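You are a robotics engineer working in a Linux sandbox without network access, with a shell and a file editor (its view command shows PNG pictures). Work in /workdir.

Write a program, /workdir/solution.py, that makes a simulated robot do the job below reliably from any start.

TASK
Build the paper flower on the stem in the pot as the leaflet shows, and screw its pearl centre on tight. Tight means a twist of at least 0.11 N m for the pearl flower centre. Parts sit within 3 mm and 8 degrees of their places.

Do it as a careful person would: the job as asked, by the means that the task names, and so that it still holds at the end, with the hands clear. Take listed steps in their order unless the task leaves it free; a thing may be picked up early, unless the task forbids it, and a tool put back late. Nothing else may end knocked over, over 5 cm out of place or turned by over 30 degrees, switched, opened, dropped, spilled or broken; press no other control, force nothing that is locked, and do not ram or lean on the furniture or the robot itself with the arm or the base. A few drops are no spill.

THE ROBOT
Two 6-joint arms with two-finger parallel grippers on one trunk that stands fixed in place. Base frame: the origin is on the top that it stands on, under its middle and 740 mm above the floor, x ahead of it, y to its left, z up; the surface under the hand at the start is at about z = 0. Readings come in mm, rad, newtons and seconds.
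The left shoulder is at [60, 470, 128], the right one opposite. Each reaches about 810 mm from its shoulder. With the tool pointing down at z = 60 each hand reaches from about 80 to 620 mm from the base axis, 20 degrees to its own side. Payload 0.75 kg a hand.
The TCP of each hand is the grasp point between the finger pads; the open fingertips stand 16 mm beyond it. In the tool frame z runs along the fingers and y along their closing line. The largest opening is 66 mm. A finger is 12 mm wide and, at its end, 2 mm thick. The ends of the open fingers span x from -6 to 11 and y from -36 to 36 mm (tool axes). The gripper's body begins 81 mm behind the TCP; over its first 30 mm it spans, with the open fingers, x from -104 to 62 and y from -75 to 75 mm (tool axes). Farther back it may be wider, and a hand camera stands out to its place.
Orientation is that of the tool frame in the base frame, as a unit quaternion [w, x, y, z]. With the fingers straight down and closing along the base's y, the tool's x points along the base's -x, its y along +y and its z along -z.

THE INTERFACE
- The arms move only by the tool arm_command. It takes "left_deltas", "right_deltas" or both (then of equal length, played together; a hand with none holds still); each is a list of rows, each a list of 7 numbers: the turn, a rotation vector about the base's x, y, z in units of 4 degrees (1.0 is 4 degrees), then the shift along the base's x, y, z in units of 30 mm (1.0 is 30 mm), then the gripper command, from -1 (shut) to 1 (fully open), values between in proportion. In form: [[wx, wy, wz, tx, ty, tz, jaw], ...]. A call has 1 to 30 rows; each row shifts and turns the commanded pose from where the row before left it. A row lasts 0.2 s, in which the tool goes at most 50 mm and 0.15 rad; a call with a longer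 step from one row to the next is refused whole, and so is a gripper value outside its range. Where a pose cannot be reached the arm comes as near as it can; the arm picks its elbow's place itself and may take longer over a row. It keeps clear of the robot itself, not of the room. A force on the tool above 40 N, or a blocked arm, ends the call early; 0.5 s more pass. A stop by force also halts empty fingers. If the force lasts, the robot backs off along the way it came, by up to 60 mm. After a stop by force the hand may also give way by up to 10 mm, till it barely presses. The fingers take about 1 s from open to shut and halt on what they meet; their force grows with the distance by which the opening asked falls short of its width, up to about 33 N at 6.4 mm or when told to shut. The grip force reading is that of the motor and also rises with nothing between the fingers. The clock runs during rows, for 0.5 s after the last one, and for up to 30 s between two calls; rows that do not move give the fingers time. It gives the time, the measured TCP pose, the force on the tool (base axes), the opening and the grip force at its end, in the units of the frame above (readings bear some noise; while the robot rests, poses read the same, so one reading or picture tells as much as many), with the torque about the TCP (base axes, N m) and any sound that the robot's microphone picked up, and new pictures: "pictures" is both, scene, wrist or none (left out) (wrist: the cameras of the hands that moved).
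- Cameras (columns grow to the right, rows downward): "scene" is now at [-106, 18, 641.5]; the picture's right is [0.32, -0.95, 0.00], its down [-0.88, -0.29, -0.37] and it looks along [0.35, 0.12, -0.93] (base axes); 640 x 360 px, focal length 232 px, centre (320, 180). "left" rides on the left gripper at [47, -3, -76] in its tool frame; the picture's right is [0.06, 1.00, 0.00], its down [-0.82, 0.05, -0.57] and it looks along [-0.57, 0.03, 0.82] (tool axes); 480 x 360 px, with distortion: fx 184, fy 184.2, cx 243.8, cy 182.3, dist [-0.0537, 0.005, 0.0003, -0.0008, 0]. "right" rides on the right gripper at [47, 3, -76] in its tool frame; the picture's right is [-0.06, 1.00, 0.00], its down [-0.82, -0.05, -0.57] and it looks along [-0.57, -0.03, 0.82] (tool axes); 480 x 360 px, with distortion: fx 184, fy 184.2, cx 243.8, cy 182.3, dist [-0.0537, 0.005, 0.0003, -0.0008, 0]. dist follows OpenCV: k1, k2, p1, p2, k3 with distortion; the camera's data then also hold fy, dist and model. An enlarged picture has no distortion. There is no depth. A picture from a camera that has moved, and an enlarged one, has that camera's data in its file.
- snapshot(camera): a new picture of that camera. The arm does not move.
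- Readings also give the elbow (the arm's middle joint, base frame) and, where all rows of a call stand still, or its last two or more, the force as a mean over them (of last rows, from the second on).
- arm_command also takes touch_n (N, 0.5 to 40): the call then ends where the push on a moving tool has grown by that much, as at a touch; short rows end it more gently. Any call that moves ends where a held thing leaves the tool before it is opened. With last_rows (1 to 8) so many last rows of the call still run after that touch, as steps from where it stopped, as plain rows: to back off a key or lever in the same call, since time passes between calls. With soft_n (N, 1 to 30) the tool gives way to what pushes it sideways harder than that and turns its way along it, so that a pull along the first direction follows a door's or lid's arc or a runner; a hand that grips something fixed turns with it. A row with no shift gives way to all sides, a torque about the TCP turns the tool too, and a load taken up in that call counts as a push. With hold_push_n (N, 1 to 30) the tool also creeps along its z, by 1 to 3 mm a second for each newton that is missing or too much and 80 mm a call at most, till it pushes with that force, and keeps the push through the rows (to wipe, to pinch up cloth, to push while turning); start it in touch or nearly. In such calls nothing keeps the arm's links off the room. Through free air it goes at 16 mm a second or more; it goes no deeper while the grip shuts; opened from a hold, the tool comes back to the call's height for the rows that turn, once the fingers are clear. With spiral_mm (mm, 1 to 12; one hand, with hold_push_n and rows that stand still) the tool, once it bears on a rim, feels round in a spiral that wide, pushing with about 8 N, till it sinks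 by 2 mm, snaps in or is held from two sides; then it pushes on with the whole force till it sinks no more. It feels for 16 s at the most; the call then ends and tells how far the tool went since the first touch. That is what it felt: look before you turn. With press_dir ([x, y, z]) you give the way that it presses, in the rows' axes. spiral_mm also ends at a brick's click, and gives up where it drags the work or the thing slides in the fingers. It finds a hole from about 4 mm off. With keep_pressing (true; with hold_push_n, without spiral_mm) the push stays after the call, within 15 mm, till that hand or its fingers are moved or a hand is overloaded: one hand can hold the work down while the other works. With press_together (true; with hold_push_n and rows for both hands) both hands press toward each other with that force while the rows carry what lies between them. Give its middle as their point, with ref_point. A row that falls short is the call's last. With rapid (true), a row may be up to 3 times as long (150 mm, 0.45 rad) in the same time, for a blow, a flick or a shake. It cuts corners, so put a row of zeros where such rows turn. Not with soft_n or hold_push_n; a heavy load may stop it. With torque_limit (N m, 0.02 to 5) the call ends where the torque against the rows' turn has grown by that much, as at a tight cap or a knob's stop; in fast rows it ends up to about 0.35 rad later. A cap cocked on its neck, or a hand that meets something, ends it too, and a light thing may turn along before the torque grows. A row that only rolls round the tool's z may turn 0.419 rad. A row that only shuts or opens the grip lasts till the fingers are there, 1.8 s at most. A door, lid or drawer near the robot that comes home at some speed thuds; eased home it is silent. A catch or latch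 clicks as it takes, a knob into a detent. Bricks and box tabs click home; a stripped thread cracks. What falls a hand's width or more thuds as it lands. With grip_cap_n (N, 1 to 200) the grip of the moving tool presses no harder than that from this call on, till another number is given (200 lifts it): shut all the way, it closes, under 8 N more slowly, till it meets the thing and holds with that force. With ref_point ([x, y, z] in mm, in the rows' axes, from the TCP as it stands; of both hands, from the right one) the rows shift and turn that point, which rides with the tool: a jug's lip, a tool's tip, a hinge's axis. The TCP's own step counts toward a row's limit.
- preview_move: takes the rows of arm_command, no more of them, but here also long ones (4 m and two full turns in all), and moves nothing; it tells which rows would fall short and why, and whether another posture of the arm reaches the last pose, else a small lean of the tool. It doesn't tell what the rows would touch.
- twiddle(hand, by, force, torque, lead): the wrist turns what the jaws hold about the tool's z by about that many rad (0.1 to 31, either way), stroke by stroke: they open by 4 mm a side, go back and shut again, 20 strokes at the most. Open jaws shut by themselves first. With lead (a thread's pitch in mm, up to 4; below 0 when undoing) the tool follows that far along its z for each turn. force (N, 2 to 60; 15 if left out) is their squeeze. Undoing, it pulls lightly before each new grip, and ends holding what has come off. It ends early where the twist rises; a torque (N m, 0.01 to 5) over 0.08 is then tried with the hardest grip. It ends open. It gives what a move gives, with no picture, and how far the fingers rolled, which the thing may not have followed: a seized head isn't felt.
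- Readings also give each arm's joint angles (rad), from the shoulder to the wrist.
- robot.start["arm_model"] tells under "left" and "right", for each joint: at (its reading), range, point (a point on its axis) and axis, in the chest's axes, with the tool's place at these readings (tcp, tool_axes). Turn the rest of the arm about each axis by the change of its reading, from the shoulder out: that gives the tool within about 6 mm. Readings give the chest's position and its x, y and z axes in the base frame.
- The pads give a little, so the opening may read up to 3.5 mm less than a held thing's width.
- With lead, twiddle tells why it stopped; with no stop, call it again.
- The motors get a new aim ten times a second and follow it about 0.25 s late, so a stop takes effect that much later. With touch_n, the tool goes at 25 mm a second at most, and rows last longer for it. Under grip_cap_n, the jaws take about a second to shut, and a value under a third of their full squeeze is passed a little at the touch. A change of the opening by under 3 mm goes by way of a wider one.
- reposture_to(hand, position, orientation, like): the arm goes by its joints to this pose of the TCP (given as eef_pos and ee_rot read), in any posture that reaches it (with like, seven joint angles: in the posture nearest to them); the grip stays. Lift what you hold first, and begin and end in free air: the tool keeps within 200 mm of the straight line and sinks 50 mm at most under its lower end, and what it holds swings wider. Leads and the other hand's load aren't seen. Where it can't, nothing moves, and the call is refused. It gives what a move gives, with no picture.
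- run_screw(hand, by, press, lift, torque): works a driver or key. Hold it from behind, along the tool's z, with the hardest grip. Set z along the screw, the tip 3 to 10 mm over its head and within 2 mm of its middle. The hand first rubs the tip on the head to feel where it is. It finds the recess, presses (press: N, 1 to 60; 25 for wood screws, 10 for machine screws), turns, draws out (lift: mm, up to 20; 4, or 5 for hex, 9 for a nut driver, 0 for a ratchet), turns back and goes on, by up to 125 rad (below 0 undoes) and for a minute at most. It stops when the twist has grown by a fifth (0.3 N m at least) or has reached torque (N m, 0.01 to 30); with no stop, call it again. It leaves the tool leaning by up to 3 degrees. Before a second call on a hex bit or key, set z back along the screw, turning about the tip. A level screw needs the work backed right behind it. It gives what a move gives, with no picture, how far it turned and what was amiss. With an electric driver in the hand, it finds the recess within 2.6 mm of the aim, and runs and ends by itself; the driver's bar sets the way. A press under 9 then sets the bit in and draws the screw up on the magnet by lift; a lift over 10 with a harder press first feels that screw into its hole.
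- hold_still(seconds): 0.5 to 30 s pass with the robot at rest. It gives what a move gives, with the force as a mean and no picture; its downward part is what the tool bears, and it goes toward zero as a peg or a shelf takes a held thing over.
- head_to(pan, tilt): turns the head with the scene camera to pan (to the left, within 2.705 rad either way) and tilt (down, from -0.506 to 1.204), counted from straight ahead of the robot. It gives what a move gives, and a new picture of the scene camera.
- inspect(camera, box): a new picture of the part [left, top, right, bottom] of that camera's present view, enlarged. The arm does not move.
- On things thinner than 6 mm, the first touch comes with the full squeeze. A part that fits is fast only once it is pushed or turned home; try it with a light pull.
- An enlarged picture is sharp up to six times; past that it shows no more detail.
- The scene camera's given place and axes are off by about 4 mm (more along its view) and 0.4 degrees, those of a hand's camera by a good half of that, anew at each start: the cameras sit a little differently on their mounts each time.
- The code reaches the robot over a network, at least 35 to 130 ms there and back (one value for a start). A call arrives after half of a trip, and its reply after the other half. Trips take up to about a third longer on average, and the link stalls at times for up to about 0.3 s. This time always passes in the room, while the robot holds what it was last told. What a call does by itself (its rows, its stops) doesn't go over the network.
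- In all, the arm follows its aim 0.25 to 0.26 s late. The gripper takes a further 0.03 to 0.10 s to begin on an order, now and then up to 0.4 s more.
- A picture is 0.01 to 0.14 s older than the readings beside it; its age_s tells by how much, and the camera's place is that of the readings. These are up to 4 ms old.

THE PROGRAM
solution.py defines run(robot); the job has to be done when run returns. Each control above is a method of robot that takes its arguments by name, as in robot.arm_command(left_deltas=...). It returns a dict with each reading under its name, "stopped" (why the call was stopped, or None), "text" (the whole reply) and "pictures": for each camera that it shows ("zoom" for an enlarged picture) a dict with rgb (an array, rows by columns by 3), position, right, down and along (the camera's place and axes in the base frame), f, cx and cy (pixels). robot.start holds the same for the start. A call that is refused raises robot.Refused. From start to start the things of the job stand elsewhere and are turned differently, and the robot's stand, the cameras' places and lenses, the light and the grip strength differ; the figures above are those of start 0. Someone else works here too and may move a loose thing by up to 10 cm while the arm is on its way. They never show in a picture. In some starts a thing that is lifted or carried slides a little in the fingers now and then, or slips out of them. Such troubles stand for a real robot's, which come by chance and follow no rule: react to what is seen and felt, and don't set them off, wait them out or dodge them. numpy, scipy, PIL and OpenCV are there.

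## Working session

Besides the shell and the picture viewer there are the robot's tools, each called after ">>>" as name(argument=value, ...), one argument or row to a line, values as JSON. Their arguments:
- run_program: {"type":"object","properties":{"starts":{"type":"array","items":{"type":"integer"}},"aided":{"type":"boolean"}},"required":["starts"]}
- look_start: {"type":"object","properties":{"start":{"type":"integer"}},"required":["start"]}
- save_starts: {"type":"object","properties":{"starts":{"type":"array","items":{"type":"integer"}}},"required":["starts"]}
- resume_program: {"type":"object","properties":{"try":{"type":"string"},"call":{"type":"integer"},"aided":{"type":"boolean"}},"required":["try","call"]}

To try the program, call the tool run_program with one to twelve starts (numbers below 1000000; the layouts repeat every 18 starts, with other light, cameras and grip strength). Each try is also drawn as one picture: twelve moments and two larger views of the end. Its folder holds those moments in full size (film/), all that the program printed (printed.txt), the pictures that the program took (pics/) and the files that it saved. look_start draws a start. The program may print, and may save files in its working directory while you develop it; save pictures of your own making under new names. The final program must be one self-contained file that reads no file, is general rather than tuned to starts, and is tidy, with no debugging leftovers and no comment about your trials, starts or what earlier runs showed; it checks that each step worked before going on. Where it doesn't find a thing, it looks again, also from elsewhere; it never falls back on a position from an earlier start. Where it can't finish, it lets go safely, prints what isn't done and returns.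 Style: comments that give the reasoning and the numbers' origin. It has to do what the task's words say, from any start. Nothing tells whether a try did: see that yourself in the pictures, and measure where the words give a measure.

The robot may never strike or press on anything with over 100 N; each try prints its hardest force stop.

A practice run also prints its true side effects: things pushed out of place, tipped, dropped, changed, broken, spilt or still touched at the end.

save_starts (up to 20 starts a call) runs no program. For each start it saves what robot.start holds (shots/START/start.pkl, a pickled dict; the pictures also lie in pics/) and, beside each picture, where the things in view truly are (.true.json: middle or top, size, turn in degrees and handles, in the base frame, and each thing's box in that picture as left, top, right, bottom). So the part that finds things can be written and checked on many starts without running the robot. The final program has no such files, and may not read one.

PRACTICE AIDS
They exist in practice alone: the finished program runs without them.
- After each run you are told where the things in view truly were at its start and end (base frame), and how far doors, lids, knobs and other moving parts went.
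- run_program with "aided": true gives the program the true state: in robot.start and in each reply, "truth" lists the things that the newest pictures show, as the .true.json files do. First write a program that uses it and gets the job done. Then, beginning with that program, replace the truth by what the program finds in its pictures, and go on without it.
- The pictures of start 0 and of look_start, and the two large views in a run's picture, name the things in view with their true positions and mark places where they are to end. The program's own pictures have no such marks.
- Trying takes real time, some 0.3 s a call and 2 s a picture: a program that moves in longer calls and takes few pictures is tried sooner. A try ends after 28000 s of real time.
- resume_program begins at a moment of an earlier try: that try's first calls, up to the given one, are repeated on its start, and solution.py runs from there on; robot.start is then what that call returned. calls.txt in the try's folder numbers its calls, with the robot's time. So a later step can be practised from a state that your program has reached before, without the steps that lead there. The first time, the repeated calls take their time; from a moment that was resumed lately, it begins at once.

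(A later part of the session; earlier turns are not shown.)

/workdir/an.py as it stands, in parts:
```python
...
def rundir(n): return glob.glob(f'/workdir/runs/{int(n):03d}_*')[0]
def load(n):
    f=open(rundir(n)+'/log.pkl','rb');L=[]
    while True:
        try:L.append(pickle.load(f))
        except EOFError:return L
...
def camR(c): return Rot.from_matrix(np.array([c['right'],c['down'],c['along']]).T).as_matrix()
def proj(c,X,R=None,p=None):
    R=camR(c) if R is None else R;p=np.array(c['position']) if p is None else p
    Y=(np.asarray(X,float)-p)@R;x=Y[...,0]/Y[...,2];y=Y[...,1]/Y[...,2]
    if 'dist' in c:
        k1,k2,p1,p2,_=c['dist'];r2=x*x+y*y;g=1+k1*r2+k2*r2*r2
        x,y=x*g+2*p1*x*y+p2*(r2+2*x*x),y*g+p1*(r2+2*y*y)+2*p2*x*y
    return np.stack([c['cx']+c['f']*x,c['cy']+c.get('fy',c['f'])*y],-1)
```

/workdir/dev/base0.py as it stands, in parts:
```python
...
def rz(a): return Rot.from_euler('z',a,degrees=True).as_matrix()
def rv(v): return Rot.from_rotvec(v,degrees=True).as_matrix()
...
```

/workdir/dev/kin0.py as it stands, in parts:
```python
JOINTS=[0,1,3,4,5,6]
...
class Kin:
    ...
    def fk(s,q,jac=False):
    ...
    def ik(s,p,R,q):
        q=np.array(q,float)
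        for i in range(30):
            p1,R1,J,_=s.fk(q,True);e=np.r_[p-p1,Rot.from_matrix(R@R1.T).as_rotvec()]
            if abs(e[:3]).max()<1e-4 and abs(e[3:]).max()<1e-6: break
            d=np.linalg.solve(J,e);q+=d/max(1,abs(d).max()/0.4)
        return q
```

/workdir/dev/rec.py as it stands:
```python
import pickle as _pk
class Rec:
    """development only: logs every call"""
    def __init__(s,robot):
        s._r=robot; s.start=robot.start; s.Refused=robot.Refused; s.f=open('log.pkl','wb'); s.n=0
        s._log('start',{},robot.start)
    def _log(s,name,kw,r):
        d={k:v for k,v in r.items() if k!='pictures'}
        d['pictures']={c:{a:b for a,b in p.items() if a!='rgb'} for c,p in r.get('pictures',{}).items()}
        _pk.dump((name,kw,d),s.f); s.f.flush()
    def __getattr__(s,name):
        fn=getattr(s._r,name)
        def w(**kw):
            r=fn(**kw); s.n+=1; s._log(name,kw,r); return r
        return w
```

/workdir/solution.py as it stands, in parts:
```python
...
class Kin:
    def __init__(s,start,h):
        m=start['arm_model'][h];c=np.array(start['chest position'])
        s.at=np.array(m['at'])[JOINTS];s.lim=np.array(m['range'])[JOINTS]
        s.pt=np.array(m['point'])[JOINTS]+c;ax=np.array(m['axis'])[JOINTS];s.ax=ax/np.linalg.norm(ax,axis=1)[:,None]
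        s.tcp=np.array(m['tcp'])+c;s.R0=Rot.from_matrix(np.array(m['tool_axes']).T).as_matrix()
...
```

```bash
cd /workdir; python3 - <<'E'
from an import *
import itertools
np.set_printoptions(precision=1,formatter={'float':lambda x:'%5.1f'%x})
for s in range(12):
    d=pickle.load(open(f'shots/{s}/start.pkl','rb'))
    for h in ['left','right']:
        c=d['pictures'][h];T=[t for t in json.load(open(f'shots/{s}/pics/000_{h}.true.json'))['things'] if t.get('tilt',1)==0 and max(t['size'])<200 and 'box' in t]
        C=[np.array(t['centre'])+(np.array(list(itertools.product([-.5,.5],repeat=3)))*t['size'])@rz(t['yaw']).T for t in T]
        R0=camR(c)
        def f(x):
            r=[]
            for t,X in zip(T,C):
                u=proj(c,X,rv(x[:3])@R0,c['position']+x[3:]);b=np.array(t['box']);ok=(b>0)&(b<[479,359,479,359])
                r+=list((np.r_[u.min(0),u.max(0)]-b)[ok])
            return np.r_[r,x[3:]*0.01]
        o=least_squares(f,np.zeros(6),loss='soft_l1');x=o.x
        tcp=np.array(d[h+'_eef_pos']);dt=c['position']+x[3:]+rv(x[:3])@(tcp-c['position'])-tcp
        K=Kin(d,h);q=np.array(d[h+'_joint angles'])[JOINTS];p,R=K.fk(q);dq=K.ik(p+dt,rv(x[:3])@R,q)-q
        print(s,h[0],len(o.fun),'%.2f'%np.std(o.fun),'rot',x[:3],'cam',x[3:],'tcp',dt,'dq',np.degrees(dq))
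E
```

```text
0 l 27 16.26 rot [  2.4  -0.4  -1.2] cam [ -2.0  -9.4  23.9] tcp [ -1.4  -7.3  24.4] dq [  1.3   8.9 -20.3  -1.8  13.2  -0.9]
0 r 22 16.26 rot [  3.7  12.9   2.4] cam [ 56.1 -55.6  97.3] tcp [ 38.1 -48.8  88.7] dq [-15.2  11.5 -32.5  12.7  29.2 -10.5]
1 l 20 10.74 rot [  4.0   5.7   1.2] cam [ 21.4  -4.5  71.2] tcp [ 13.5   1.8  67.3] dq [ -2.4  11.7 -30.2   1.9  25.2  -0.3]
1 r 25 16.33 rot [ -3.7   5.2   0.6] cam [ 18.0  21.2   7.1] tcp [ 11.0  16.6   3.6] dq [ -0.4   9.2 -13.6   1.6  10.6  -0.7]
2 l 25 21.12 rot [  3.1  -9.7  -4.3] cam [-56.6 -11.3   7.8] tcp [-44.3 -11.5  16.9] dq [ 10.1  -5.3   5.1 -10.0  -2.2   4.2]
2 r 24 16.33 rot [ -9.6 -17.2  -9.1] cam [-91.2  80.7 -24.7] tcp [-73.2  60.7  -5.9] dq [ 22.1   4.8  -3.5 -19.4   3.3  26.4]
3 l 21 11.91 rot [  0.2  14.3  -2.8] cam [ 98.0  12.0  29.2] tcp [ 78.0  10.4  20.0] dq [-10.5  24.9 -39.7   7.5  27.3 -10.1]
3 r 28 20.26 rot [ -4.2   5.7  -0.8] cam [ 61.8  22.0  76.9] tcp [ 54.0  15.7  73.2] dq [ -5.6  21.4 -45.8   2.7  31.1  -3.1]
4 l 23 13.39 rot [  2.9   8.6   2.6] cam [ 27.0 -55.9  66.3] tcp [ 14.9 -50.0  60.6] dq [  0.1  22.3 -45.8   5.8  30.8   6.1]
4 r 21 17.16 rot [  7.9   6.5   6.7] cam [ 44.1 -52.0  59.5] tcp [ 34.8 -36.3  55.2] dq [-10.9   2.8 -14.8  10.9  11.8 -13.5]
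5 l 23 13.34 rot [  6.5   4.5  -2.0] cam [ 36.5 -34.9  16.6] tcp [ 30.6 -27.7  13.8] dq [ -0.4  16.9 -27.6  -1.0  18.5  -2.7]
5 r 25 15.19 rot [ 15.2  27.3   1.1] cam [165.9 -95.7  20.9] tcp [126.2 -73.3  10.3] dq [-26.9  23.5 -34.5  28.9  26.7 -14.4]
6 l 26 18.42 rot [  7.0 -18.7   0.7] cam [-113.5 -38.8 -13.6] tcp [-91.9 -30.1   6.1] dq [ 22.4  -5.3   8.6 -19.8  -2.0  21.1]
6 r 22 23.06 rot [-16.3   7.5  -1.3] cam [ 29.3 102.0  53.4] tcp [ 18.9  79.2  52.1] dq [  4.8  26.6 -45.8  -2.4  37.0   5.0]
7 l 23 19.39 rot [  1.4  21.3  -5.0] cam [150.6  38.3  18.3] tcp [120.1  37.6   6.6] dq [-19.3  30.8 -43.9  10.4  32.2 -18.8]
7 r 24 21.90 rot [ -3.2  12.1   1.1] cam [ 58.5  27.2 102.9] tcp [ 41.8  23.5  95.0] dq [ -4.7  20.1 -45.8   7.4  35.8  -1.5]
8 l 18 18.64 rot [ -5.7   0.1  -4.2] cam [  0.6  14.6  63.4] tcp [  0.2   3.6  63.5] dq [ -2.0   3.1 -18.2   4.3  10.8  -4.1]
8 r 17 22.28 rot [  7.6  -6.4   1.2] cam [-55.4 -38.7  30.0] tcp [-47.4 -28.0  35.9] dq [  3.3 -17.4  17.9  -0.9 -10.3   2.0]
9 l 18 21.30 rot [ -8.7   8.9  -0.1] cam [ 33.6  84.3 102.8] tcp [ 21.3  72.4  97.0] dq [-16.2  -1.3 -16.6  13.4  19.7 -10.5]
9 r 16 40.60 rot [ -1.0   1.9   2.2] cam [ -2.8  -3.5  12.8] tcp [ -5.1  -3.0  11.4] dq [ -0.1   0.6  -3.0   0.8   4.4  -2.2]
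10 l 26 9.49 rot [  1.5   5.3  -3.7] cam [ 38.7  -0.4  19.9] tcp [ 31.8  -1.2  16.0] dq [ -3.9  23.3 -45.8   3.6  27.1  -5.3]
10 r 27 12.93 rot [ -5.6  -0.4  -4.4] cam [-25.2  48.3  57.7] tcp [-25.4  37.6  58.9] dq [  8.0   9.0 -23.2  -3.3  18.9  11.3]
11 l 24 10.24 rot [  8.7  -4.1   4.0] cam [-21.7 -33.3  22.7] tcp [-17.2 -18.7  27.7] dq [ 10.8  -0.5  -4.4  -9.7   5.8  12.6]
11 r 23 17.02 rot [-13.2  12.4  -5.3] cam [ 64.2  61.3 112.6] tcp [ 45.8  39.7 107.6] dq [ -3.8  -1.6  -0.0   3.0  17.7   1.7]
```

```bash
cd /workdir; cat > cal1.py <<'E'
from an import *
from scipy.ndimage import map_coordinates as mc
import itertools
def tanmap(im):
    f=im.astype(np.float32)
    t=(f[...,2]+f[...,1])/2-f[...,0]
    t=cv2.morphologyEx(cv2.GaussianBlur(t,(0,0),0.7),cv2.MORPH_TOPHAT,cv2.getStructuringElement(cv2.MORPH_ELLIPSE,(19,19)))
    return np.clip(t,0,50)
def model(T):
    P=[];D=[]
    for n in('leaf board','petal board'):
        t=T[n];a,b=t['size'][0]/2-3,t['size'][1]/2-3
        C=np.array([[a,b,3],[-a,b,3],[-a,-b,3],[a,-b,3]])@rz(t['yaw']).T+t['centre']
        for i in range(4):
            for s in np.linspace(.04,.96,30): P.append(C[i]+(C[(i+1)%4]-C[i])*s);D.append((C[(i+1)%4]-C[i])/300)
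    return np.array(P),np.array(D)
def fitall(n):
    L=load(n);T={}
    for x in L:
        for t in x[2].get('truth',[]):T[t['name']]=t
    P,D=model(T);out=[]
    for h in('left','right'):
        fs=sorted(glob.glob(rundir(n)+f'/pics/*_{h}.png'));rs=[r for _,_,r in L if h in r['pictures']]
        for f,r in list(zip(fs,rs))[1:]:
            im=cv2.imread(f);c=r['pictures'][h];tm=tanmap(im);R0=camR(c);tcp=np.array(r[h+'_eef_pos']);p0=c['position']
            dark=cv2.dilate((im.max(2)<60).astype(np.uint8),np.ones((7,7)))
            def pose(x): return rv(x[:3])@R0,tcp+x[3:]+rv(x[:3])@(p0-tcp)
            Y=(P-p0)@R0;vis=Y[:,2]>0.45*np.linalg.norm(Y,axis=1);idx=np.where(vis)[0]
            b=cv2.GaussianBlur(tm,(0,0),3);best=(-1,0)
            for w in itertools.product(np.arange(-6,6.1,1.5),repeat=3):
                x=np.r_[w,0,0,0];u=proj(c,P[vis],*pose(x));sc=np.sqrt(mc(b,u.T[::-1],order=1)).sum()
                if sc>best[0]:best=(sc,x)
            x=best[1]
            for rad in(10,6,4,4):
                u=proj(c,P[vis],*pose(x));d=proj(c,P[vis]+D[vis],*pose(x))-u;d/=np.linalg.norm(d,axis=1)[:,None];nn=d[:,::-1]*[1,-1]
                s=np.arange(-rad,rad+.1,.1);U=u[:,None]+nn[:,None]*s[None,:,None]
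                v=mc(cv2.GaussianBlur(tm,(0,0),1.5),[U[...,1],U[...,0]],order=3);k=v.argmax(1)
                ok=(v.max(1)>12)&(k>0)&(k<len(s)-1)&(mc(dark,u.T[::-1],order=0,cval=1)==0)&(u>6).all(1)&(u<[473,353]).all(1)
                m=u+nn*s[k][:,None]
                o=least_squares(lambda x:np.r_[((proj(c,P[vis][ok],*pose(x))-m[ok])*nn[ok]).sum(1),x[3:]*.05],x,loss='cauchy',f_scale=.4);x=o.x
            out.append(dict(h=h,f=f,r=r,c=c,x=x,idx=idx[ok],m=m[ok],nn=nn[ok],res=np.median(abs(o.fun)),sd=np.sqrt(np.diag(np.linalg.inv(o.jac.T@o.jac)))*.5))
    return L,T,out
if __name__=='__main__':
    n=int(sys.argv[1]);L,T,out=fitall(n);pickle.dump((L[0][2],T,out),open(f'cal{n}.pkl','wb'))
    np.set_printoptions(precision=1,formatter={'float':lambda x:'%5.1f'%x})
    for o in out:
        if o['sd'][3:].max()>1.2: continue
        h=o['h'];K=Kin(L[0][2],h);q=np.array(o['r'][h+'_joint angles'])[JOINTS];p,R=K.fk(q);x=o['x']
        print(h[0],len(o['m']),'%.2f'%o['res'],'q',q,'base',x,'tool',R.T@x[:3],R.T@x[3:])
E
python3 cal1.py 6
```

```text
l 105 0.09 q [  0.9  -0.2   1.8   0.1   1.7   0.4] base [  0.2  -0.9  -1.2   3.9   3.3  -5.1] tool [ -0.7  -0.7   1.1] [ -2.8   4.9   4.4]
l 86 0.00 q [  1.0   0.0   1.4  -0.2   1.9   0.4] base [  0.3  -0.9  -1.2   4.0   2.9  -2.4] tool [ -0.8  -1.0   0.9] [ -2.5   3.5   3.3]
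l 114 0.11 q [  1.1   0.1   1.4  -0.1   1.8   0.7] base [  0.3  -0.8  -1.0   4.3   1.1  -3.1] tool [ -0.7  -0.8   0.8] [ -3.9   2.0   3.2]
r 133 0.10 q [  1.1  -0.1   1.6   0.1   1.6   1.1] base [ -0.5   1.9   1.0  -1.9  -1.7   1.8] tool [  0.6   2.0  -0.7] [  2.1  -1.5  -1.8]
r 85 0.01 q [ -0.0  -0.2   1.9   0.2   1.8   0.3] base [  2.1   1.1   0.8  -1.0   3.6   4.4] tool [ -1.3   1.7  -1.2] [  3.3   3.4  -3.2]
```

```bash
cd /workdir; cat > cal2.py <<'E'
from cal1 import *
st,T,out=pickle.load(open(f'cal{sys.argv[1]}.pkl','rb'))
np.set_printoptions(precision=2,formatter={'float':lambda x:'%5.2f'%x})
P0,D=model(T);KK={h:Kin(st,h) for h in('left','right')}
out=[o for o in out if len(o['m'])>35]
for o in out:
    h=o['h'];o['q']=np.array(o['r'][h+'_joint angles'])[JOINTS];p,R,J,Pj=KK[h].fk(o['q'],True);o['p'],o['R']=p,R
    pts=[(Pj[1]+Pj[2])/2,(Pj[2]+Pj[4])/2,Pj[4],(Pj[4]+p)/2];ms=[1.0,.8,.4,.8];first=[1,2,3,4]
    o['g']=np.array([sum(m*np.cross(x-Pj[j],[0,0,-9.81e-3])@J[3:,j] for x,m,f in zip(pts,ms,first) if f>=j) for j in range(6)])
    o['tau']=J.T@np.r_[np.array(o['r'][h+'_force'])/1000,o['r'][h+'_wrist_torque']]
def res(x,use,split=False):
    P=P0.copy()
    for k in range(2):
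        s=slice(120*k,120*k+120);c=P0[s].mean(0);P[s]=(P0[s]-c)@rz(x[3*k]).T*(1+x[6]/140)+c+[x[3*k+1],x[3*k+2],0]
    r=[]
    for o in out:
        y=x[7:].reshape(2,-1)[int(o['h']=='right')]*use
        p,R=KK[o['h']].fk(o['q']+np.radians(y[:6]+y[12:18]*o['g']+y[18:24]*o['tau']))
        b=KK[o['h']].pt[1];p=b+rv(y[24:27])@(p-b)+y[27:30];R=rv(y[24:27])@R
        Rc=R@rv(y[6:9])@o['R'].T@camR(o['c']);pc=p+R@(o['R'].T@(o['c']['position']-o['p'])+y[9:12])
        r.append(((proj(o['c'],P[o['idx']],Rc,pc)-o['m'])*o['nn']).sum(1))
    if split:return r
    return np.r_[np.concatenate(r),x[:7]*1,x[7:]*0.3/np.tile([3]*6+[.25]*3+[2]*3+[1]*12+[1]*3+[3]*3,2)]
x=np.zeros(67)
for name,use in(('off',[1]*12+[0]*18),('off+sag',[1]*18+[0]*12),('+tau',[1]*24+[0]*6),('+base',[1]*30)):
    use=np.array(use)
    if name=='off': x=least_squares(res,x,args=(use,),loss='soft_l1',f_scale=1,max_nfev=15).x
    o=least_squares(res,x,args=(use,),loss='cauchy',f_scale=.4,max_nfev=15);x=o.x
    print(name,o.cost,np.median(abs(o.fun)),x[:7])
    for y in x[7:].reshape(2,-1):print(' off',y[:6],'cam',y[6:12],'\n   sag',y[12:18],'tau',y[18:24],'base',y[24:])
    print(np.array([np.median(abs(r)) for r in res(x,use,True)]))
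print(out[0]['g'])
E
time python3 cal2.py 6
```

```text
off 113.4141748313513 0.12195840653320057 [-0.28 -1.78 -0.23  0.13  0.42 -0.10  0.17]
 off [ 0.76  0.07 -0.13 -1.35 -0.31 -0.44] cam [ 0.11  0.16  0.01 -1.14  3.26  4.24] 
   sag [-0.00 -0.00 -0.00  0.00  0.00  0.00] tau [ 0.00  0.00  0.00  0.00 -0.00  0.00] base [ 0.00  0.00 -0.00 -0.00 -0.00  0.00]
 off [-0.92  0.18 -0.37  1.70  1.58 -1.28] cam [ 0.10  0.00 -0.02  1.38  1.40 -0.64] 
   sag [ 0.00  0.00  0.00  0.00  0.00  0.00] tau [ 0.00  0.00  0.00  0.00  0.00  0.00] base [ 0.00  0.00  0.00  0.00  0.00  0.00]
[ 0.07  0.13  0.14  0.19  0.05  0.14  0.22  0.05  0.11  0.11  0.14  0.04  0.10  0.07  0.26  0.36  0.14  0.16  0.15  0.25  0.16  0.16  0.14  0.17  0.11  0.16
  0.14  0.16  0.14  0.09  0.14  0.10  0.07  0.06  0.11  0.07  0.15  0.09  0.25  0.14  0.12  0.15  0.06  0.11  0.03  0.09  0.18  0.09  0.08  0.12  0.09]
off+sag 108.29559823984944 0.11195833800469403 [-0.31 -1.59 -0.40  0.13  0.69 -0.19  0.23]
 off [ 0.75  0.24 -0.07 -1.35 -0.31 -0.46] cam [ 0.11  0.13 -0.01 -0.95  3.26  3.80] 
   sag [-0.00 -0.01 -0.03 -0.16 -0.09 -0.00] tau [ 0.00 -0.00 -0.00 -0.00 -0.00  0.00] base [ 0.00 -0.00 -0.00  0.00  0.00 -0.00]
 off [-0.92  0.30  0.11  1.67  1.46 -1.24] cam [ 0.08 -0.02 -0.06  1.46  1.11 -1.73] 
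   sag [ 0.00 -0.01 -0.09 -0.36 -0.20  0.00] tau [ 0.00  0.00  0.00  0.00  0.00  0.00] base [ 0.00  0.00  0.00  0.00  0.00  0.00]
[ 0.11  0.13  0.12  0.16  0.04  0.13  0.20  0.08  0.10  0.09  0.14  0.03  0.10  0.07  0.21  0.36  0.12  0.14  0.15  0.20  0.17  0.16  0.13  0.18  0.10  0.14
  0.11  0.14  0.13  0.08  0.15  0.07  0.07  0.07  0.09  0.07  0.15  0.08  0.30  0.10  0.07  0.08  0.09  0.09  0.04  0.10  0.08  0.14  0.08  0.05  0.12]
+tau 105.31221668218927 0.10749057941748114 [-0.30 -1.59 -0.32  0.13  0.64 -0.18  0.22]
 off [ 0.76  0.25 -0.15 -1.36 -0.33 -0.43] cam [ 0.12  0.12  0.01 -0.91  3.27  3.78] 
   sag [-0.00 -0.01 -0.01 -0.19 -0.17  0.00] tau [-0.01  0.01 -0.00  0.05  0.01  0.13] base [ 0.00 -0.00 -0.00 -0.00  0.00  0.00]
 off [-0.90  0.27 -0.06  1.66  1.46 -1.25] cam [ 0.09 -0.03 -0.05  1.46  1.19 -1.57] 
   sag [-0.00 -0.00 -0.05 -0.39 -0.23  0.00] tau [ 0.01  0.01 -0.01  0.02  0.02  0.40] base [ 0.00  0.00  0.00  0.00  0.00  0.00]
[ 0.10  0.12  0.12  0.16  0.08  0.16  0.19  0.05  0.11  0.11  0.11  0.04  0.06  0.08  0.12  0.33  0.13  0.12  0.17  0.21  0.18  0.14  0.11  0.22  0.14  0.16
  0.09  0.12  0.14  0.06  0.13  0.10  0.08  0.12  0.09  0.06  0.18  0.07  0.21  0.09  0.07  0.08  0.10  0.11  0.02  0.06  0.07  0.07  0.11  0.04  0.14]
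+base 100.49436418315742 0.09987711484426283 [-0.05 -0.05  0.16  0.37  0.04 -0.14  0.07]
 off [ 0.45 -0.12 -0.02 -1.35 -0.28 -0.43] cam [ 0.10  0.11  0.02 -0.86  3.17  2.75] 
   sag [ 0.00  0.00 -0.02 -0.31 -0.26 -0.00] tau [-0.02  0.01 -0.00  0.05  0.01 -0.00] base [ 0.05  0.29 -0.05 -0.49 -1.53 -0.92]
 off [-0.62  0.36  0.22  1.68  1.45 -1.28] cam [ 0.04  0.04 -0.07  0.95  0.76  0.56] 
   sag [ 0.00 -0.01 -0.11  0.03  0.18 -0.00] tau [ 0.01  0.02 -0.01  0.02  0.01  0.31] base [-0.03 -0.16 -0.07  2.42 -0.32  1.92]
[ 0.11  0.13  0.10  0.18  0.08  0.14  0.19  0.08  0.10  0.09  0.09  0.04  0.08  0.07  0.10  0.30  0.15  0.17  0.12  0.19  0.17  0.15  0.07  0.17  0.15  0.13
  0.13  0.14  0.12  0.08  0.11  0.09  0.09  0.06  0.08  0.06  0.19  0.06  0.22  0.08  0.08  0.10  0.10  0.03  0.03  0.06  0.06  0.08  0.05  0.05  0.10]
[ 0.00  9.76  4.57 -0.15  0.05  0.00]
real	0m42.191s
user	0m45.740s
sys	0m0.171s
```

```bash
cd /workdir; mkdir -p src; cat > src/10_geom.py <<'E'
import itertools

import cv2
import numpy as np
from scipy import ndimage
from scipy.spatial.transform import Rotation

# ------------------------------------------------------------------------------------------------
# Geometry. Millimetres and radians; a pose is a 4 x 4 matrix, and most helpers take stacks of them.
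# ------------------------------------------------------------------------------------------------

DEG = np.pi / 180
UP = np.array([0.0, 0.0, 1.0])
norm = np.linalg.norm


def unit(v):
    return v / (norm(v, axis=-1, keepdims=True) + 1e-12)


def wrap(angle, period=2 * np.pi):
    return (angle + period / 2) % period - period / 2


def turn(axis, angle):
    """Turn about the x, y or z axis (0, 1, 2)."""
    angle = np.asarray(angle, float)
    pose = np.zeros(angle.shape + (4, 4))
    i, j = (axis + 1) % 3, (axis + 2) % 3
    pose[..., axis, axis] = pose[..., 3, 3] = 1
    pose[..., i, i] = pose[..., j, j] = np.cos(angle)
    pose[..., j, i] = np.sin(angle)
    pose[..., i, j] = -pose[..., j, i]
    return pose


def shift(x=0.0, y=0.0, z=0.0):
    offset = np.stack(np.broadcast_arrays(x, y, z), -1)
    pose = np.tile(np.eye(4), offset.shape[:-1] + (1, 1))
    pose[..., :3, 3] = offset
    return pose


def motion(six):
    """Pose from a rotation vector and a shift."""
    pose = np.eye(4)
    pose[:3, :3] = cv2.Rodrigues(np.array(six[:3], float))[0]
    pose[:3, 3] = six[3:]
    return pose


def rotvec(pose):
    return Rotation.from_matrix(pose[..., :3, :3]).as_rotvec()


def inverse(pose):
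    return np.linalg.inv(pose)


def apply(pose, points):
    points = np.asarray(points, float)
    if points.ndim == 1:
        return pose[..., :3, :3] @ points + pose[..., :3, 3]
    return points @ np.swapaxes(pose[..., :3, :3], -1, -2) + pose[..., None, :3, 3]


def between(a, b, share):
    """The pose that share of the way from a to b, on a straight line."""
    pose = a @ motion([*rotvec(inverse(a) @ b) * share, 0, 0, 0])
    pose[:3, 3] += (b - a)[:3, 3] * share
    return pose


def tilt_of(pose):
    return np.arccos(np.clip(pose[..., 2, 2], -1, 1))


def yaw_of(pose):
    """Turn about the vertical that is left when the pose is stood upright the shortest way."""
    return np.arctan2(pose[1, 0] - pose[0, 1], pose[0, 0] + pose[1, 1])


def circle(radius, z, count):
    angle = np.arange(count) * 2 * np.pi / count
    return np.c_[radius * np.cos(angle), radius * np.sin(angle), np.full(count, float(z))]


class Chain:
    """One arm as robot.start["arm_model"] gives it: a turret, two links and a ball wrist."""

    JOINTS = [0, 1, 3, 4, 5, 6]  # the third of the seven readings is a fixed dummy

    def __init__(self, start, hand):
        model = start["arm_model"][hand]
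        points = np.array(model["point"])
        upper = points[3] - points[1]
        self.limits = np.array(model["range"])[self.JOINTS]
        self.sense = model["axis"][0][2]  # the arms mirror each other
        self.shoulder = points[1] + np.round(start["chest position"])
        self.upper, self.fore = norm(upper), norm(points[5] - points[3])
        self.hand = norm(model["tcp"] - points[5])
        self.crank = np.arctan2(np.cross(model["axis"][1], UP) @ upper, upper[2]) - model["at"][1]

    def links(self, q):
        """Elbow point, wrist point and tool pose."""
        q = np.moveaxis(np.asarray(q, float), -1, 0)
        turret = turn(2, self.sense * q[0])
        elbow = self.shoulder + (turret @ turn(1, q[1] + self.crank))[..., :3, 2] * self.upper
        fore = turret @ turn(1, q[1] + q[2])
        wrist = elbow + fore[..., :3, 2] * self.fore
        tool = fore @ turn(2, self.sense * q[3]) @ turn(1, q[4]) @ turn(2, self.sense * q[5])
        tool[..., :3, 3] = wrist + tool[..., :3, 2] * self.hand
        return elbow, wrist, tool

    def forward(self, q):
        return self.links(q)[2]

    def solve(self, tool):
        """Joint angles with the elbow up and the wrist bent forward; NaN where out of reach."""
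        reach = tool[..., :3, 3] - tool[..., :3, 2] * self.hand - self.shoulder
        heading = np.arctan2(reach[..., 1], reach[..., 0])
        cosine = ((reach ** 2).sum(-1) - self.upper ** 2 - self.fore ** 2) / (2 * self.upper * self.fore)
        bend = np.arccos(np.where(abs(cosine) < 1, cosine, np.nan))
        lean = (np.arctan2(norm(reach[..., :2], axis=-1), reach[..., 2])
                - np.arctan2(self.fore * np.sin(bend), self.upper + self.fore * np.cos(bend)))
        rest = turn(1, -lean - bend) @ turn(2, -heading) @ tool
        return np.stack([self.sense * heading, lean - self.crank, bend + self.crank,
                         self.sense * np.arctan2(rest[..., 1, 2], rest[..., 0, 2]), tilt_of(rest),
                         self.sense * np.arctan2(rest[..., 2, 1], -rest[..., 2, 0])], -1)

    def levers(self, q):
        """How far the weight hangs out beyond the shoulder and the elbow, in metres."""
        elbow, wrist, tool = self.links(q)
        out = turn(2, self.sense * np.asarray(q)[..., 0])[..., :3, 0]
        hand = (wrist + tool[..., :3, 3]) / 2
        fore = ((wrist + hand) / 2 - elbow) * out
        return np.stack([((elbow - self.shoulder) * out + 0.6 * fore).sum(-1), fore.sum(-1)], -1) / 1000
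E
cat > dev/t3.py <<'E'
def run(robot):
    robot=Rec(robot);rng=np.random.default_rng(1)
    C={h:Chain(robot.start,h) for h in('left','right')};Q={}
    def go(h,q,**kw):
        n=int(np.ceil(abs(q-Q[h]).max()/0.05));n=max(n,1)
        while True:
            T=C[h].forward(np.linspace(Q[h],q,n+1));w=rotvec(T[1:]@inverse(T[:-1]));d=np.diff(T[:,:3,3],axis=0)
            if norm(w,axis=1).max()<.14 and norm(d,axis=1).max()<45:break
            n+=1
        rows=np.c_[w/4/DEG,d/30,np.ones(n)].tolist()
        for i in range(0,n,30): r=robot.arm_command(**{h+'_deltas':rows[i:i+30]},**(kw if i+30>=n else {}))
        Q[h]=q;return r
    for h,sg in(('left',1),('right',-1)):
        robot.reposture_to(hand=h,position=[250,430*sg,300],orientation=[0,0,1,0]);Q[h]=C[h].solve(shift(250,430*sg,300)@turn(1,np.pi))
    robot.head_to(pan=0,tilt=1.05)
    for h,sg in(('left',1),('right',-1)):
        home=Q[h].copy();k=0
        while k<24:
            T=shift(rng.uniform(120,450),sg*rng.uniform(-50,400),rng.uniform(130,330))@motion([*rng.uniform(-.6,.6,2),0,0,0,0])@turn(2,rng.uniform(-3,3))@turn(1,np.pi)
            q=C[h].solve(T)
            if not((q>C[h].limits[:,0]+.15).all() and (q<C[h].limits[:,1]-.15).all() and q[2]>.65 and q[4]>.4):continue
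            cam=apply(T,[47,0,-76]);v=T[:3,:3]@[-.3,0,.95];g=cam-v*cam[2]/v[2]
            if not(200<g[0]<480 and abs(g[1])<350):continue
            P=apply(C[h].forward(np.linspace(Q[h],q,20)),[[0,36,16],[0,-36,16],[-104,0,-81],[62,0,-70],[0,75,-81],[0,-75,-81]]).reshape(-1,3)
            if (P[:,2]<100).any() or ((abs(P[:,1])<170)&(P[:,2]<245)).any() or ((P[:,0]>520)&(P[:,2]<300)).any() or ((P[:,1]>420)&(P[:,2]<170)).any() or (norm(P[:,:2],axis=1)<100).any() or (abs(P[:,1])>560).any():continue
            go(h,q);robot.snapshot(camera=h);k+=1
            s=rng.choice([-1,1],6)*np.array([.012,.035,.03,.02,.02,.02])
            for t in(1,-1,-1.3,1,1.3): go(h,q+s*t)
        robot.reposture_to(hand=h,position=[250,430*sg,300],orientation=[0,0,1,0])
E
cat dev/rec.py src/10_geom.py dev/t3.py > solution.py; python3 - <<'E'
exec(open('/workdir/src/10_geom.py').read())
import pickle
for s in (0,5,11):
  d=pickle.load(open(f'/workdir/shots/{s}/start.pkl','rb'))
  for h in('left','right'):
    c=Chain(d,h);m=d['arm_model'][h];q=np.array(m['at'])[c.JOINTS];T=c.forward(q);p=d['pictures'][h]
    M=np.eye(4);M[:3]=np.array([p['right'],p['down'],p['along'],p['position']]).T;M=inverse(T)@M
    print(np.round([c.upper,c.fore,c.hand,c.crank],4),(T[:3,3]-m['tcp']).round(2),abs(c.solve(T)-q).max().round(6),M[:3,3].round(2),rotvec(M).round(4))
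E
```

```text
[3.058784e+02 2.999672e+02 1.997157e+02 1.960000e-01] [-1.1000e-01 -4.0000e-02  1.2793e+02] 0.0 [ 46.97  -3.28 -75.41] [-0.4902 -0.4639  1.4569]
[3.058814e+02 2.999708e+02 1.997101e+02 1.959000e-01] [-1.3000e-01 -3.0000e-02  1.2801e+02] 0.0 [ 46.95   3.59 -75.2 ] [-0.4688 -0.5005  1.5735]
[3.059005e+02 3.000058e+02 1.997137e+02 1.959000e-01] [-5.0000e-02  9.0000e-02  1.2801e+02] 0.0 [ 47.65  -2.28 -75.24] [-0.4913 -0.4622  1.4591]
[3.059081e+02 2.999800e+02 1.997128e+02 1.961000e-01] [-4.0000e-02  4.0000e-02  1.2803e+02] 0.0 [ 46.28   2.57 -75.22] [-0.4701 -0.4988  1.5753]
[3.058582e+02 2.999715e+02 1.997125e+02 1.960000e-01] [-6.0000e-02 -3.0000e-02  1.2798e+02] 0.0 [ 46.51  -2.69 -75.56] [-0.4895 -0.4629  1.4589]
[3.058946e+02 2.999910e+02 1.997187e+02 1.960000e-01] [-8.0000e-02  1.1000e-01  1.2796e+02] 0.0 [ 47.34   2.41 -75.14] [-0.4679 -0.4999  1.5756]
```

>>> run_program(
  starts=[2,3,4],
  aided=true,
)

```text
start 2: the simulator could not run this start; take another

start 3: the simulator could not run this start; take another

start 4: the simulator could not run this start; take another
```

```bash
cd /workdir; ls runs; ls runs/008*; tail -3 runs/008*/printed.txt; tail -3 runs/008*/calls.txt
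```

```text
002_start1
003_start1
004_start1
005_start1
006_start1
007_start1
008_start2
008_start3
008_start4
runs/008_start2:
log.pkl
pics
printed.txt
solution.py

runs/008_start3:
log.pkl
pics
printed.txt
solution.py

runs/008_start4:
log.pkl
pics
printed.txt
solution.pytail: option used in invalid context -- 3
tail: cannot open 'runs/008*/calls.txt' for reading: No such file or directory
```

```bash
cd /workdir; timeout 60 python3 - <<'E'
from an import *
for n in (8,9,10):
    L=load(n);print(len(L),[x[0] for x in L][-4:],L[-1][2].get('clock'),L[-1][2]['left_eef_pos'],L[-1][2]['right_eef_pos'],L[-1][2]['left_joint angles'],L[-1][2]['right_joint angles'])
E
cat runs/008*/printed.txt | head; ls runs/008*/pics | wc -l; ps aux --sort=-%cpu | head -5
```

```text
58 ['arm_command', 'arm_command', 'arm_command', 'arm_command'] 93.8 [231.9, 97.8, 241.6] [249.9, -429.8, 297.6] [0.977, 0.197, 0.0, 1.307, 0.335, 1.693, 1.21] [0.209, -0.504, 0.0, 1.813, 0.0, 1.847, 0.209]
71
USER       PID %CPU %MEM    VSZ   RSS TTY      STAT START   TIME COMMAND
root         1  0.2  0.3  64824 12736 ?        S<Ll 10:59   1:00 /process_api --firecracker-init --addr 0.0.0.0:2024 --max-ws-buffer-size 32768 --block-local-connections --log-vsock-port 5002 --control-vsock-port 5001 --listen-vsock-port 2024 --tcp-readiness-only --auth-required
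root      1452  0.1  0.0      0     0 ?        I    18:57   0:00 [kdamond.0]
root      1375  0.0  0.0      0     0 ?        I    18:56   0:00 [kworker/1:2-mm_percpu_wq]Traceback (most recent call last):
  File "<stdin>", line 3, in <module>
  File "/workdir/an.py", line 5, in load
    f=open(rundir(n)+'/log.pkl','rb');L=[]
           ~~~~~~^^^
  File "/workdir/an.py", line 3, in rundir
    def rundir(n): return glob.glob(f'/workdir/runs/{int(n):03d}_*')[0]
                          ~~~~~~~~~~~~~~~~~~~~~~~~~~~~~~~~~~~~~~~~~~^^^
IndexError: list index out of range
```

```bash
cd /workdir; cat > dev/rec.py <<'E'
import pickle as _pk, threading as _th, time as _tm, os as _os, sys as _sys, faulthandler as _fh
class Rec:
    """development only: logs every call; kills the try when it hangs"""
    def __init__(s,robot,limit=900):
        s._r=robot; s.start=robot.start; s.Refused=robot.Refused; s.f=open('log.pkl','wb'); s.n=0; s.t0=_tm.time(); s.limit=limit
        s._log('start',{},robot.start)
    def _log(s,name,kw,r):
        _fh.dump_traceback_later(150,exit=True,file=_sys.__stderr__)
        if _tm.time()-s.t0>s.limit: print('WATCHDOG',flush=True); _os._exit(3)
        d={k:v for k,v in r.items() if k!='pictures'}; d['wall']=_tm.time()-s.t0
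        d['pictures']={c:{a:b for a,b in p.items() if a!='rgb'} for c,p in r.get('pictures',{}).items()}
        _pk.dump((name,kw,d),s.f); s.f.flush(); s.last=r
    def __getattr__(s,name):
        fn=getattr(s._r,name)
        def w(**kw):
            r=fn(**kw); s.n+=1; s._log(name,kw,r); return r
        return w
E
python3 - <<'E'
s=open('dev/t3.py').read()
s=s.replace("        while k<24:\n","        for attempt in range(20000):\n            if k>=22:break\n").replace("np.linspace(Q[h],q,20)","np.linspace(prev,q,20)").replace("home=Q[h].copy();k=0","prev=Q[h].copy();k=0").replace("k+=1\n","k+=1;prev=q\n").replace("Rec(robot)","Rec(robot,500)")
open('dev/t3.py','w').write(s)
s=open('an.py').read()
s=s.replace("def rundir(n): return glob.glob(f'/workdir/runs/{int(n):03d}_*')[0]","def rundir(n):\n    a=str(n).split('.');return glob.glob(f'/workdir/runs/{int(a[0]):03d}_start'+(a[1] if len(a)>1 else '*'))[0]")
open('an.py','w').write(s)
E
sed -i 's/n=int(sys.argv\[1\]);L,T/n=sys.argv[1];L,T/' cal1.py
cat dev/rec.py src/10_geom.py dev/t3.py > solution.py
cd /tmp; timeout 100 python3 - <<'E'
import pickle,runpy
class F:
    start=pickle.load(open('/workdir/shots/2/start.pkl','rb'));Refused=Exception;n=0
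    def __getattr__(s,k):
        F.n+=1
        return lambda **kw:s.start
runpy.run_path('/workdir/solution.py')['run'](F());print(F.n)
E
```

```text
353
```

>>> run_program(
  starts=[2,3,4],
  aided=true,
)

```text
start 2: the program ran to its end; ended at 614 s after 353 calls; force stops 0; side effects: none; picture: runs/009_start2/film.png
truly, at the start (base frame, mm): weighted flower pot middle [399.0, 8.0, 99.0], turned 118.0 degrees; green paper leaf pair middle [454.0, -237.0, 18.0], turned 77.0 degrees; green stem sleeve middle [227.0, 21.0, 23.0], turned -33.0 degrees; teal paper calyx middle [105.0, -141.0, 6.0], turned 180.0 degrees; large purple petal ring middle [471.0, 305.0, 21.0], turned -97.0 degrees; pink petal ring middle [272.0, 341.0, 18.0], turned -93.0 degrees; small white petal ring middle [280.0, -341.0, 13.0], turned -137.0 degrees; yellow stamen ring middle [348.0, 207.0, 12.0], turned -1.0 degrees; pearl flower centre middle [169.0, 5.0, 12.0], turned -75.0 degrees; petal board middle [348.0, 263.0, 3.0], turned -89.0 degrees; leaf board middle [343.0, -235.0, 3.0], turned -90.0 degrees; flower leaflet middle [623.0, -74.0, 133.0], turned -93.0 degrees
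truly, at the end (base frame, mm): weighted flower pot middle [399.0, 8.0, 99.0], turned 118.0 degrees; green paper leaf pair middle [454.0, -237.0, 18.0], turned 77.0 degrees; green stem sleeve middle [227.0, 21.0, 23.0], turned -33.0 degrees; teal paper calyx middle [105.0, -141.0, 6.0], turned 180.0 degrees; large purple petal ring middle [471.0, 305.0, 21.0], turned -97.0 degrees; pink petal ring middle [272.0, 341.0, 18.0], turned -93.0 degrees; small white petal ring middle [280.0, -341.0, 13.0], turned -137.0 degrees; yellow stamen ring middle [348.0, 207.0, 12.0], turned -1.0 degrees; pearl flower centre middle [169.0, 5.0, 12.0], turned -75.0 degrees; orange t-shirt middle [297.0, 537.0, 40.0], its own corners (two of the hem, then the upper outer ends) [[378.0, 556.0, 11.0], [298.0, 570.0, 6.0], [224.0, 604.0, 6.0], [329.0, 459.0, 11.0]], the middle of its top edge [217.0, 499.0, 16.0], 19% lying open; t-shirt tray middle [383.0, 543.0, 23.0], turned -90.0 degrees; petal board middle [348.0, 263.0, 3.0], turned -89.0 degrees; leaf board middle [343.0, -235.0, 3.0], turned -90.0 degrees; blue t-shirt middle [467.0, 549.0, 34.0], its own corners (two of the hem, then the upper outer ends) [[514.0, 572.0, 6.0], [501.0, 512.0, 5.0], [480.0, 470.0, 5.0], [436.0, 579.0, 5.0]], the middle of its top edge [480.0, 493.0, 33.0], 19% lying open

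start 3: the program ran to its end; ended at 634 s after 353 calls; force stops 0; side effects: none; picture: runs/009_start3/film.png
truly, at the start (base frame, mm): weighted flower pot middle [187.0, 22.0, 99.0], turned 15.0 degrees; green paper leaf pair middle [478.0, -307.0, 18.0], turned 160.0 degrees; green stem sleeve middle [543.0, 306.0, 23.0], turned 176.0 degrees; teal paper calyx middle [439.0, -180.0, 12.0], turned -93.0 degrees; large purple petal ring middle [204.0, 231.0, 21.0], turned 144.0 degrees; pink petal ring middle [412.0, 149.0, 18.0], turned -79.0 degrees; small white petal ring middle [222.0, -261.0, 13.0], turned 105.0 degrees; yellow stamen ring middle [314.0, 7.0, 6.0], turned 135.0 degrees; pearl flower centre middle [135.0, -146.0, 12.0], turned 5.0 degrees; petal board middle [343.0, 265.0, 3.0], turned -90.0 degrees; leaf board middle [344.0, -226.0, 3.0], turned -90.0 degrees; orange t-shirt middle [297.0, 537.0, 40.0], its own corners (two of the hem, then the upper outer ends) [[378.0, 556.0, 11.0], [298.0, 570.0, 6.0], [224.0, 604.0, 6.0], [329.0, 459.0, 11.0]], the middle of its top edge [217.0, 499.0, 16.0], 19% lying open; flower leaflet middle [625.0, -32.0, 133.0], turned -90.0 degrees; t-shirt tray middle [383.0, 543.0, 23.0], turned -90.0 degrees; blue t-shirt middle [467.0, 549.0, 34.0], its own corners (two of the hem, then the upper outer ends) [[514.0, 572.0, 6.0], [501.0, 512.0, 5.0], [480.0, 470.0, 5.0], [436.0, 579.0, 5.0]], the middle of its top edge [480.0, 493.0, 33.0], 19% lying open
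truly, at the end (base frame, mm): weighted flower pot middle [187.0, 22.0, 99.0], turned 15.0 degrees; green paper leaf pair middle [478.0, -307.0, 18.0], turned 160.0 degrees; green stem sleeve middle [543.0, 306.0, 23.0], turned 176.0 degrees; teal paper calyx middle [439.0, -180.0, 12.0], turned -93.0 degrees; large purple petal ring middle [204.0, 231.0, 21.0], turned 144.0 degrees; pink petal ring middle [412.0, 149.0, 18.0], turned -79.0 degrees; small white petal ring middle [222.0, -261.0, 13.0], turned 105.0 degrees; yellow stamen ring middle [314.0, 7.0, 6.0], turned 135.0 degrees; pearl flower centre middle [135.0, -146.0, 12.0], turned 5.0 degrees; orange t-shirt middle [297.0, 537.0, 40.0], its own corners (two of the hem, then the upper outer ends) [[378.0, 556.0, 11.0], [298.0, 570.0, 6.0], [224.0, 604.0, 6.0], [329.0, 459.0, 11.0]], the middle of its top edge [217.0, 499.0, 16.0], 19% lying open; t-shirt tray middle [383.0, 543.0, 23.0], turned -90.0 degrees; petal board middle [343.0, 265.0, 3.0], turned -90.0 degrees; blue t-shirt middle [467.0, 549.0, 34.0], its own corners (two of the hem, then the upper outer ends) [[514.0, 572.0, 6.0], [501.0, 512.0, 5.0], [480.0, 470.0, 5.0], [436.0, 579.0, 5.0]], the middle of its top edge [480.0, 493.0, 33.0], 19% lying open; leaf board middle [344.0, -226.0, 3.0], turned -90.0 degrees

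start 4: the program ran to its end; ended at 617 s after 353 calls; force stops 0; side effects: none; picture: runs/009_start4/film.png
truly, at the start (base frame, mm): weighted flower pot middle [266.0, -13.0, 99.0], turned -176.0 degrees; green paper leaf pair middle [427.0, -214.0, 18.0], turned 65.0 degrees; green stem sleeve middle [398.0, -23.0, 23.0], turned -47.0 degrees; teal paper calyx middle [151.0, -312.0, 8.0], turned 91.0 degrees; large purple petal ring middle [406.0, 331.0, 21.0], turned 92.0 degrees; pink petal ring middle [245.0, 330.0, 18.0], turned -88.0 degrees; small white petal ring middle [304.0, -293.0, 13.0], turned 156.0 degrees; yellow stamen ring middle [203.0, 215.0, 11.0], turned -26.0 degrees; pearl flower centre middle [137.0, -19.0, 12.0], turned 3.0 degrees; leaf board middle [324.0, -263.0, 3.0], turned -89.0 degrees; petal board middle [349.0, 264.0, 3.0], turned -88.0 degrees; flower leaflet middle [623.0, -27.0, 133.0], turned -93.0 degrees
truly, at the end (base frame, mm): weighted flower pot middle [266.0, -13.0, 99.0], turned -176.0 degrees; green paper leaf pair middle [427.0, -214.0, 18.0], turned 65.0 degrees; green stem sleeve middle [398.0, -23.0, 23.0], turned -47.0 degrees; teal paper calyx middle [151.0, -312.0, 8.0], turned 91.0 degrees; large purple petal ring middle [406.0, 331.0, 21.0], turned 92.0 degrees; pink petal ring middle [245.0, 330.0, 18.0], turned -88.0 degrees; small white petal ring middle [304.0, -293.0, 13.0], turned 156.0 degrees; yellow stamen ring middle [203.0, 215.0, 11.0], turned -26.0 degrees; pearl flower centre middle [137.0, -19.0, 12.0], turned 3.0 degrees; orange t-shirt middle [297.0, 537.0, 40.0], its own corners (two of the hem, then the upper outer ends) [[378.0, 557.0, 11.0],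 [298.0, 570.0, 6.0], [224.0, 604.0, 6.0], [329.0, 459.0, 11.0]], the middle of its top edge [217.0, 499.0, 16.0], 19% lying open; t-shirt tray middle [383.0, 543.0, 23.0], turned -90.0 degrees; leaf board middle [324.0, -263.0, 3.0], turned -89.0 degrees; petal board middle [349.0, 264.0, 3.0], turned -88.0 degrees; blue t-shirt middle [467.0, 549.0, 34.0], its own corners (two of the hem, then the upper outer ends) [[514.0, 572.0, 6.0], [501.0, 512.0, 5.0], [479.0, 470.0, 5.0], [436.0, 579.0, 5.0]], the middle of its top edge [480.0, 493.0, 33.0], 19% lying open
```

```bash
cd /workdir; cat > fr.py <<'E'
from an import *
exec(open('/workdir/src/10_geom.py').read())
np.set_printoptions(precision=1,formatter={'float':lambda x:'%6.1f'%x})
for s in (2,3,4):
  L=load(f'9.{s}')
  for h in('left','right'):
    C=Chain(L[0][2],h);D=[];T=None
    for n,kw,r in L:
        if n=='reposture_to' and kw['hand']==h: T=shift(*kw['position'])@turn(1,np.pi);pq=np.array(r[h+'_joint angles'])[JOINTS]
        if h+'_deltas' in kw:
            if r['stopped'] or 'reach' in r['text']: print('!!',r['text'][:200]);break
            for row in kw[h+'_deltas']: T=T.copy();T[:3,:3]=rv(np.array(row[:3])*4)@T[:3,:3];T[:3,3]+=np.array(row[3:6])*30
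            q=np.array(r[h+'_joint angles'])[JOINTS];D.append((q,(q-C.solve(T))*1000,q-pq,len(kw[h+'_deltas'])));pq=q
    q,e,dq=[np.array([d[i] for d in D]) for i in range(3)];lv=C.levers(q)
    print(s,h,len(D))
    for j in range(6):
        o=''
        for sg in(1,-1):
            ok=dq[:,j]*sg>0.0025;A=np.c_[np.ones(len(q)),lv[:,j-1]] if j in(1,2) else np.ones((len(q),1))
            c=np.linalg.lstsq(A[ok],e[ok,j],rcond=None)[0];res=e[:,j]-A@c;small=abs(dq[:,j])<.016
            o+=f'  {sg} {c} sd {res[ok].std():.1f} small {res[ok&small].mean():.1f}'
        print('  ',j,o)
print(lv.min(0),lv.max(0))
E
timeout 100 python3 fr.py
```

```text
2 left 150
   0   1 [  -4.4] sd 2.7 small 0.1  -1 [   0.2] sd 2.2 small -0.1
   1   1 [  -9.9   29.9] sd 3.1 small 0.3  -1 [   9.6   98.2] sd 2.6 small 0.3
   2   1 [ -25.3   84.4] sd 3.6 small 0.6  -1 [  -8.4   80.7] sd 4.7 small 0.4
   3   1 [  -3.5] sd 3.7 small -0.2  -1 [   2.9] sd 3.4 small -0.6
   4   1 [  -3.0] sd 3.8 small -0.0  -1 [   6.8] sd 3.9 small -1.1
   5   1 [  -6.4] sd 3.7 small 1.3  -1 [  -0.1] sd 4.4 small -1.2
!! clock: 437.7
left_eef_pos: [250.4, 430.0, 297.5]
left_ee_rot: [-0.005, -0.002, 1.0, 0.001]
left_force: [0.3, -0.1, -0.2]
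left_wrist_torque: [0.03, -0.03, 0.01]
left_gripper_width: 66.1
left_grip_force
2 right 63
   0   1 [  -4.4] sd 2.6 small -0.3  -1 [   1.4] sd 3.1 small 0.3
   1   1 [  -9.3   61.8] sd 3.9 small 1.8  -1 [   9.5  116.0] sd 3.4 small 0.4
   2   1 [ -46.6  133.4] sd 4.7 small 0.3  -1 [-126.4  452.3] sd 6.8 small 0.7
   3   1 [  -5.9] sd 3.2 small 0.6  -1 [   1.5] sd 3.5 small -1.0
   4   1 [  -3.9] sd 4.2 small -0.5  -1 [   6.0] sd 4.6 small 2.3
   5   1 [  -5.6] sd 3.3 small 1.0  -1 [   1.0] sd 3.9 small -0.1
3 left 150
   0   1 [  -5.0] sd 3.6 small 0.1  -1 [   0.1] sd 2.6 small 0.6
   1   1 [  -4.9   13.3] sd 3.3 small 1.3  -1 [   9.1   85.1] sd 3.5 small -0.2
   2   1 [ -12.2   44.4] sd 5.0 small 0.7  -1 [  28.0  -38.8] sd 4.7 small -0.6
   3   1 [  -2.9] sd 3.5 small -0.7  -1 [   3.2] sd 3.7 small -0.9
   4   1 [  -3.8] sd 4.5 small -0.2  -1 [   6.3] sd 3.8 small -0.6
   5   1 [  -6.4] sd 3.9 small 0.7  -1 [  -1.2] sd 4.6 small 0.3
!! clock: 450.8
left_eef_pos: [250.2, 429.8, 297.3]
left_ee_rot: [-0.004, -0.001, 1.0, 0.001]
left_force: [0.1, -0.1, 1.1]
left_wrist_torque: [-0.01, 0.0, 0.02]
left_gripper_width: 66.0
left_grip_force: 
3 right 63
   0   1 [  -4.8] sd 2.9 small 0.2  -1 [   0.8] sd 2.3 small -0.2
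   1   1 [  -6.8   40.3] sd 4.3 small 0.4  -1 [  17.3   93.0] sd 3.7 small -0.2
   2   1 [ -55.4  169.7] sd 5.3 small 1.4  -1 [-124.3  442.4] sd 6.4 small -1.7
   3   1 [  -4.9] sd 4.5 small -0.6  -1 [   2.1] sd 3.7 small -1.0
   4   1 [  -2.0] sd 4.4 small 0.8  -1 [   7.2] sd 4.7 small 0.8
   5   1 [  -7.2] sd 3.4 small 1.1  -1 [   1.2] sd 4.3 small -1.0
4 left 150
   0   1 [  -4.3] sd 3.0 small 0.5  -1 [   1.3] sd 2.8 small -0.6
   1   1 [  -5.7   13.6] sd 3.5 small 0.1  -1 [   9.2   81.5] sd 3.5 small -0.4
   2   1 [   4.5   -9.5] sd 4.7 small 0.4  -1 [  47.4 -103.9] sd 5.0 small 0.2
   3   1 [  -3.8] sd 4.0 small -0.0  -1 [   2.6] sd 3.8 small 0.4
   4   1 [  -3.2] sd 4.6 small 0.3  -1 [   5.4] sd 3.5 small -0.4
   5   1 [  -6.1] sd 4.1 small -0.3  -1 [   1.3] sd 4.3 small 0.4
!! clock: 439.2
left_eef_pos: [250.1, 430.3, 297.4]
left_ee_rot: [-0.005, -0.001, 1.0, 0.001]
left_force: [-0.3, 0.0, -0.1]
left_wrist_torque: [0.0, 0.01, 0.0]
left_gripper_width: 66.1
left_grip_force: 0
4 right 63
   0   1 [  -4.2] sd 2.9 small -0.4  -1 [   0.8] sd 2.8 small -0.7
   1   1 [ -11.6   64.5] sd 4.5 small 2.6  -1 [  13.4  104.7] sd 5.1 small -0.4
   2   1 [ -60.3  178.9] sd 6.4 small 0.4  -1 [-176.7  623.5] sd 8.6 small 1.6
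   3   1 [  -6.2] sd 3.5 small 0.6  -1 [   1.3] sd 3.7 small -0.3
   4   1 [  -2.9] sd 5.1 small -1.0  -1 [   6.9] sd 6.1 small 1.7
   5   1 [  -6.9] sd 4.1 small 1.0  -1 [   2.1] sd 4.2 small -1.9
[   0.1    0.3] [   0.3    0.3]
```

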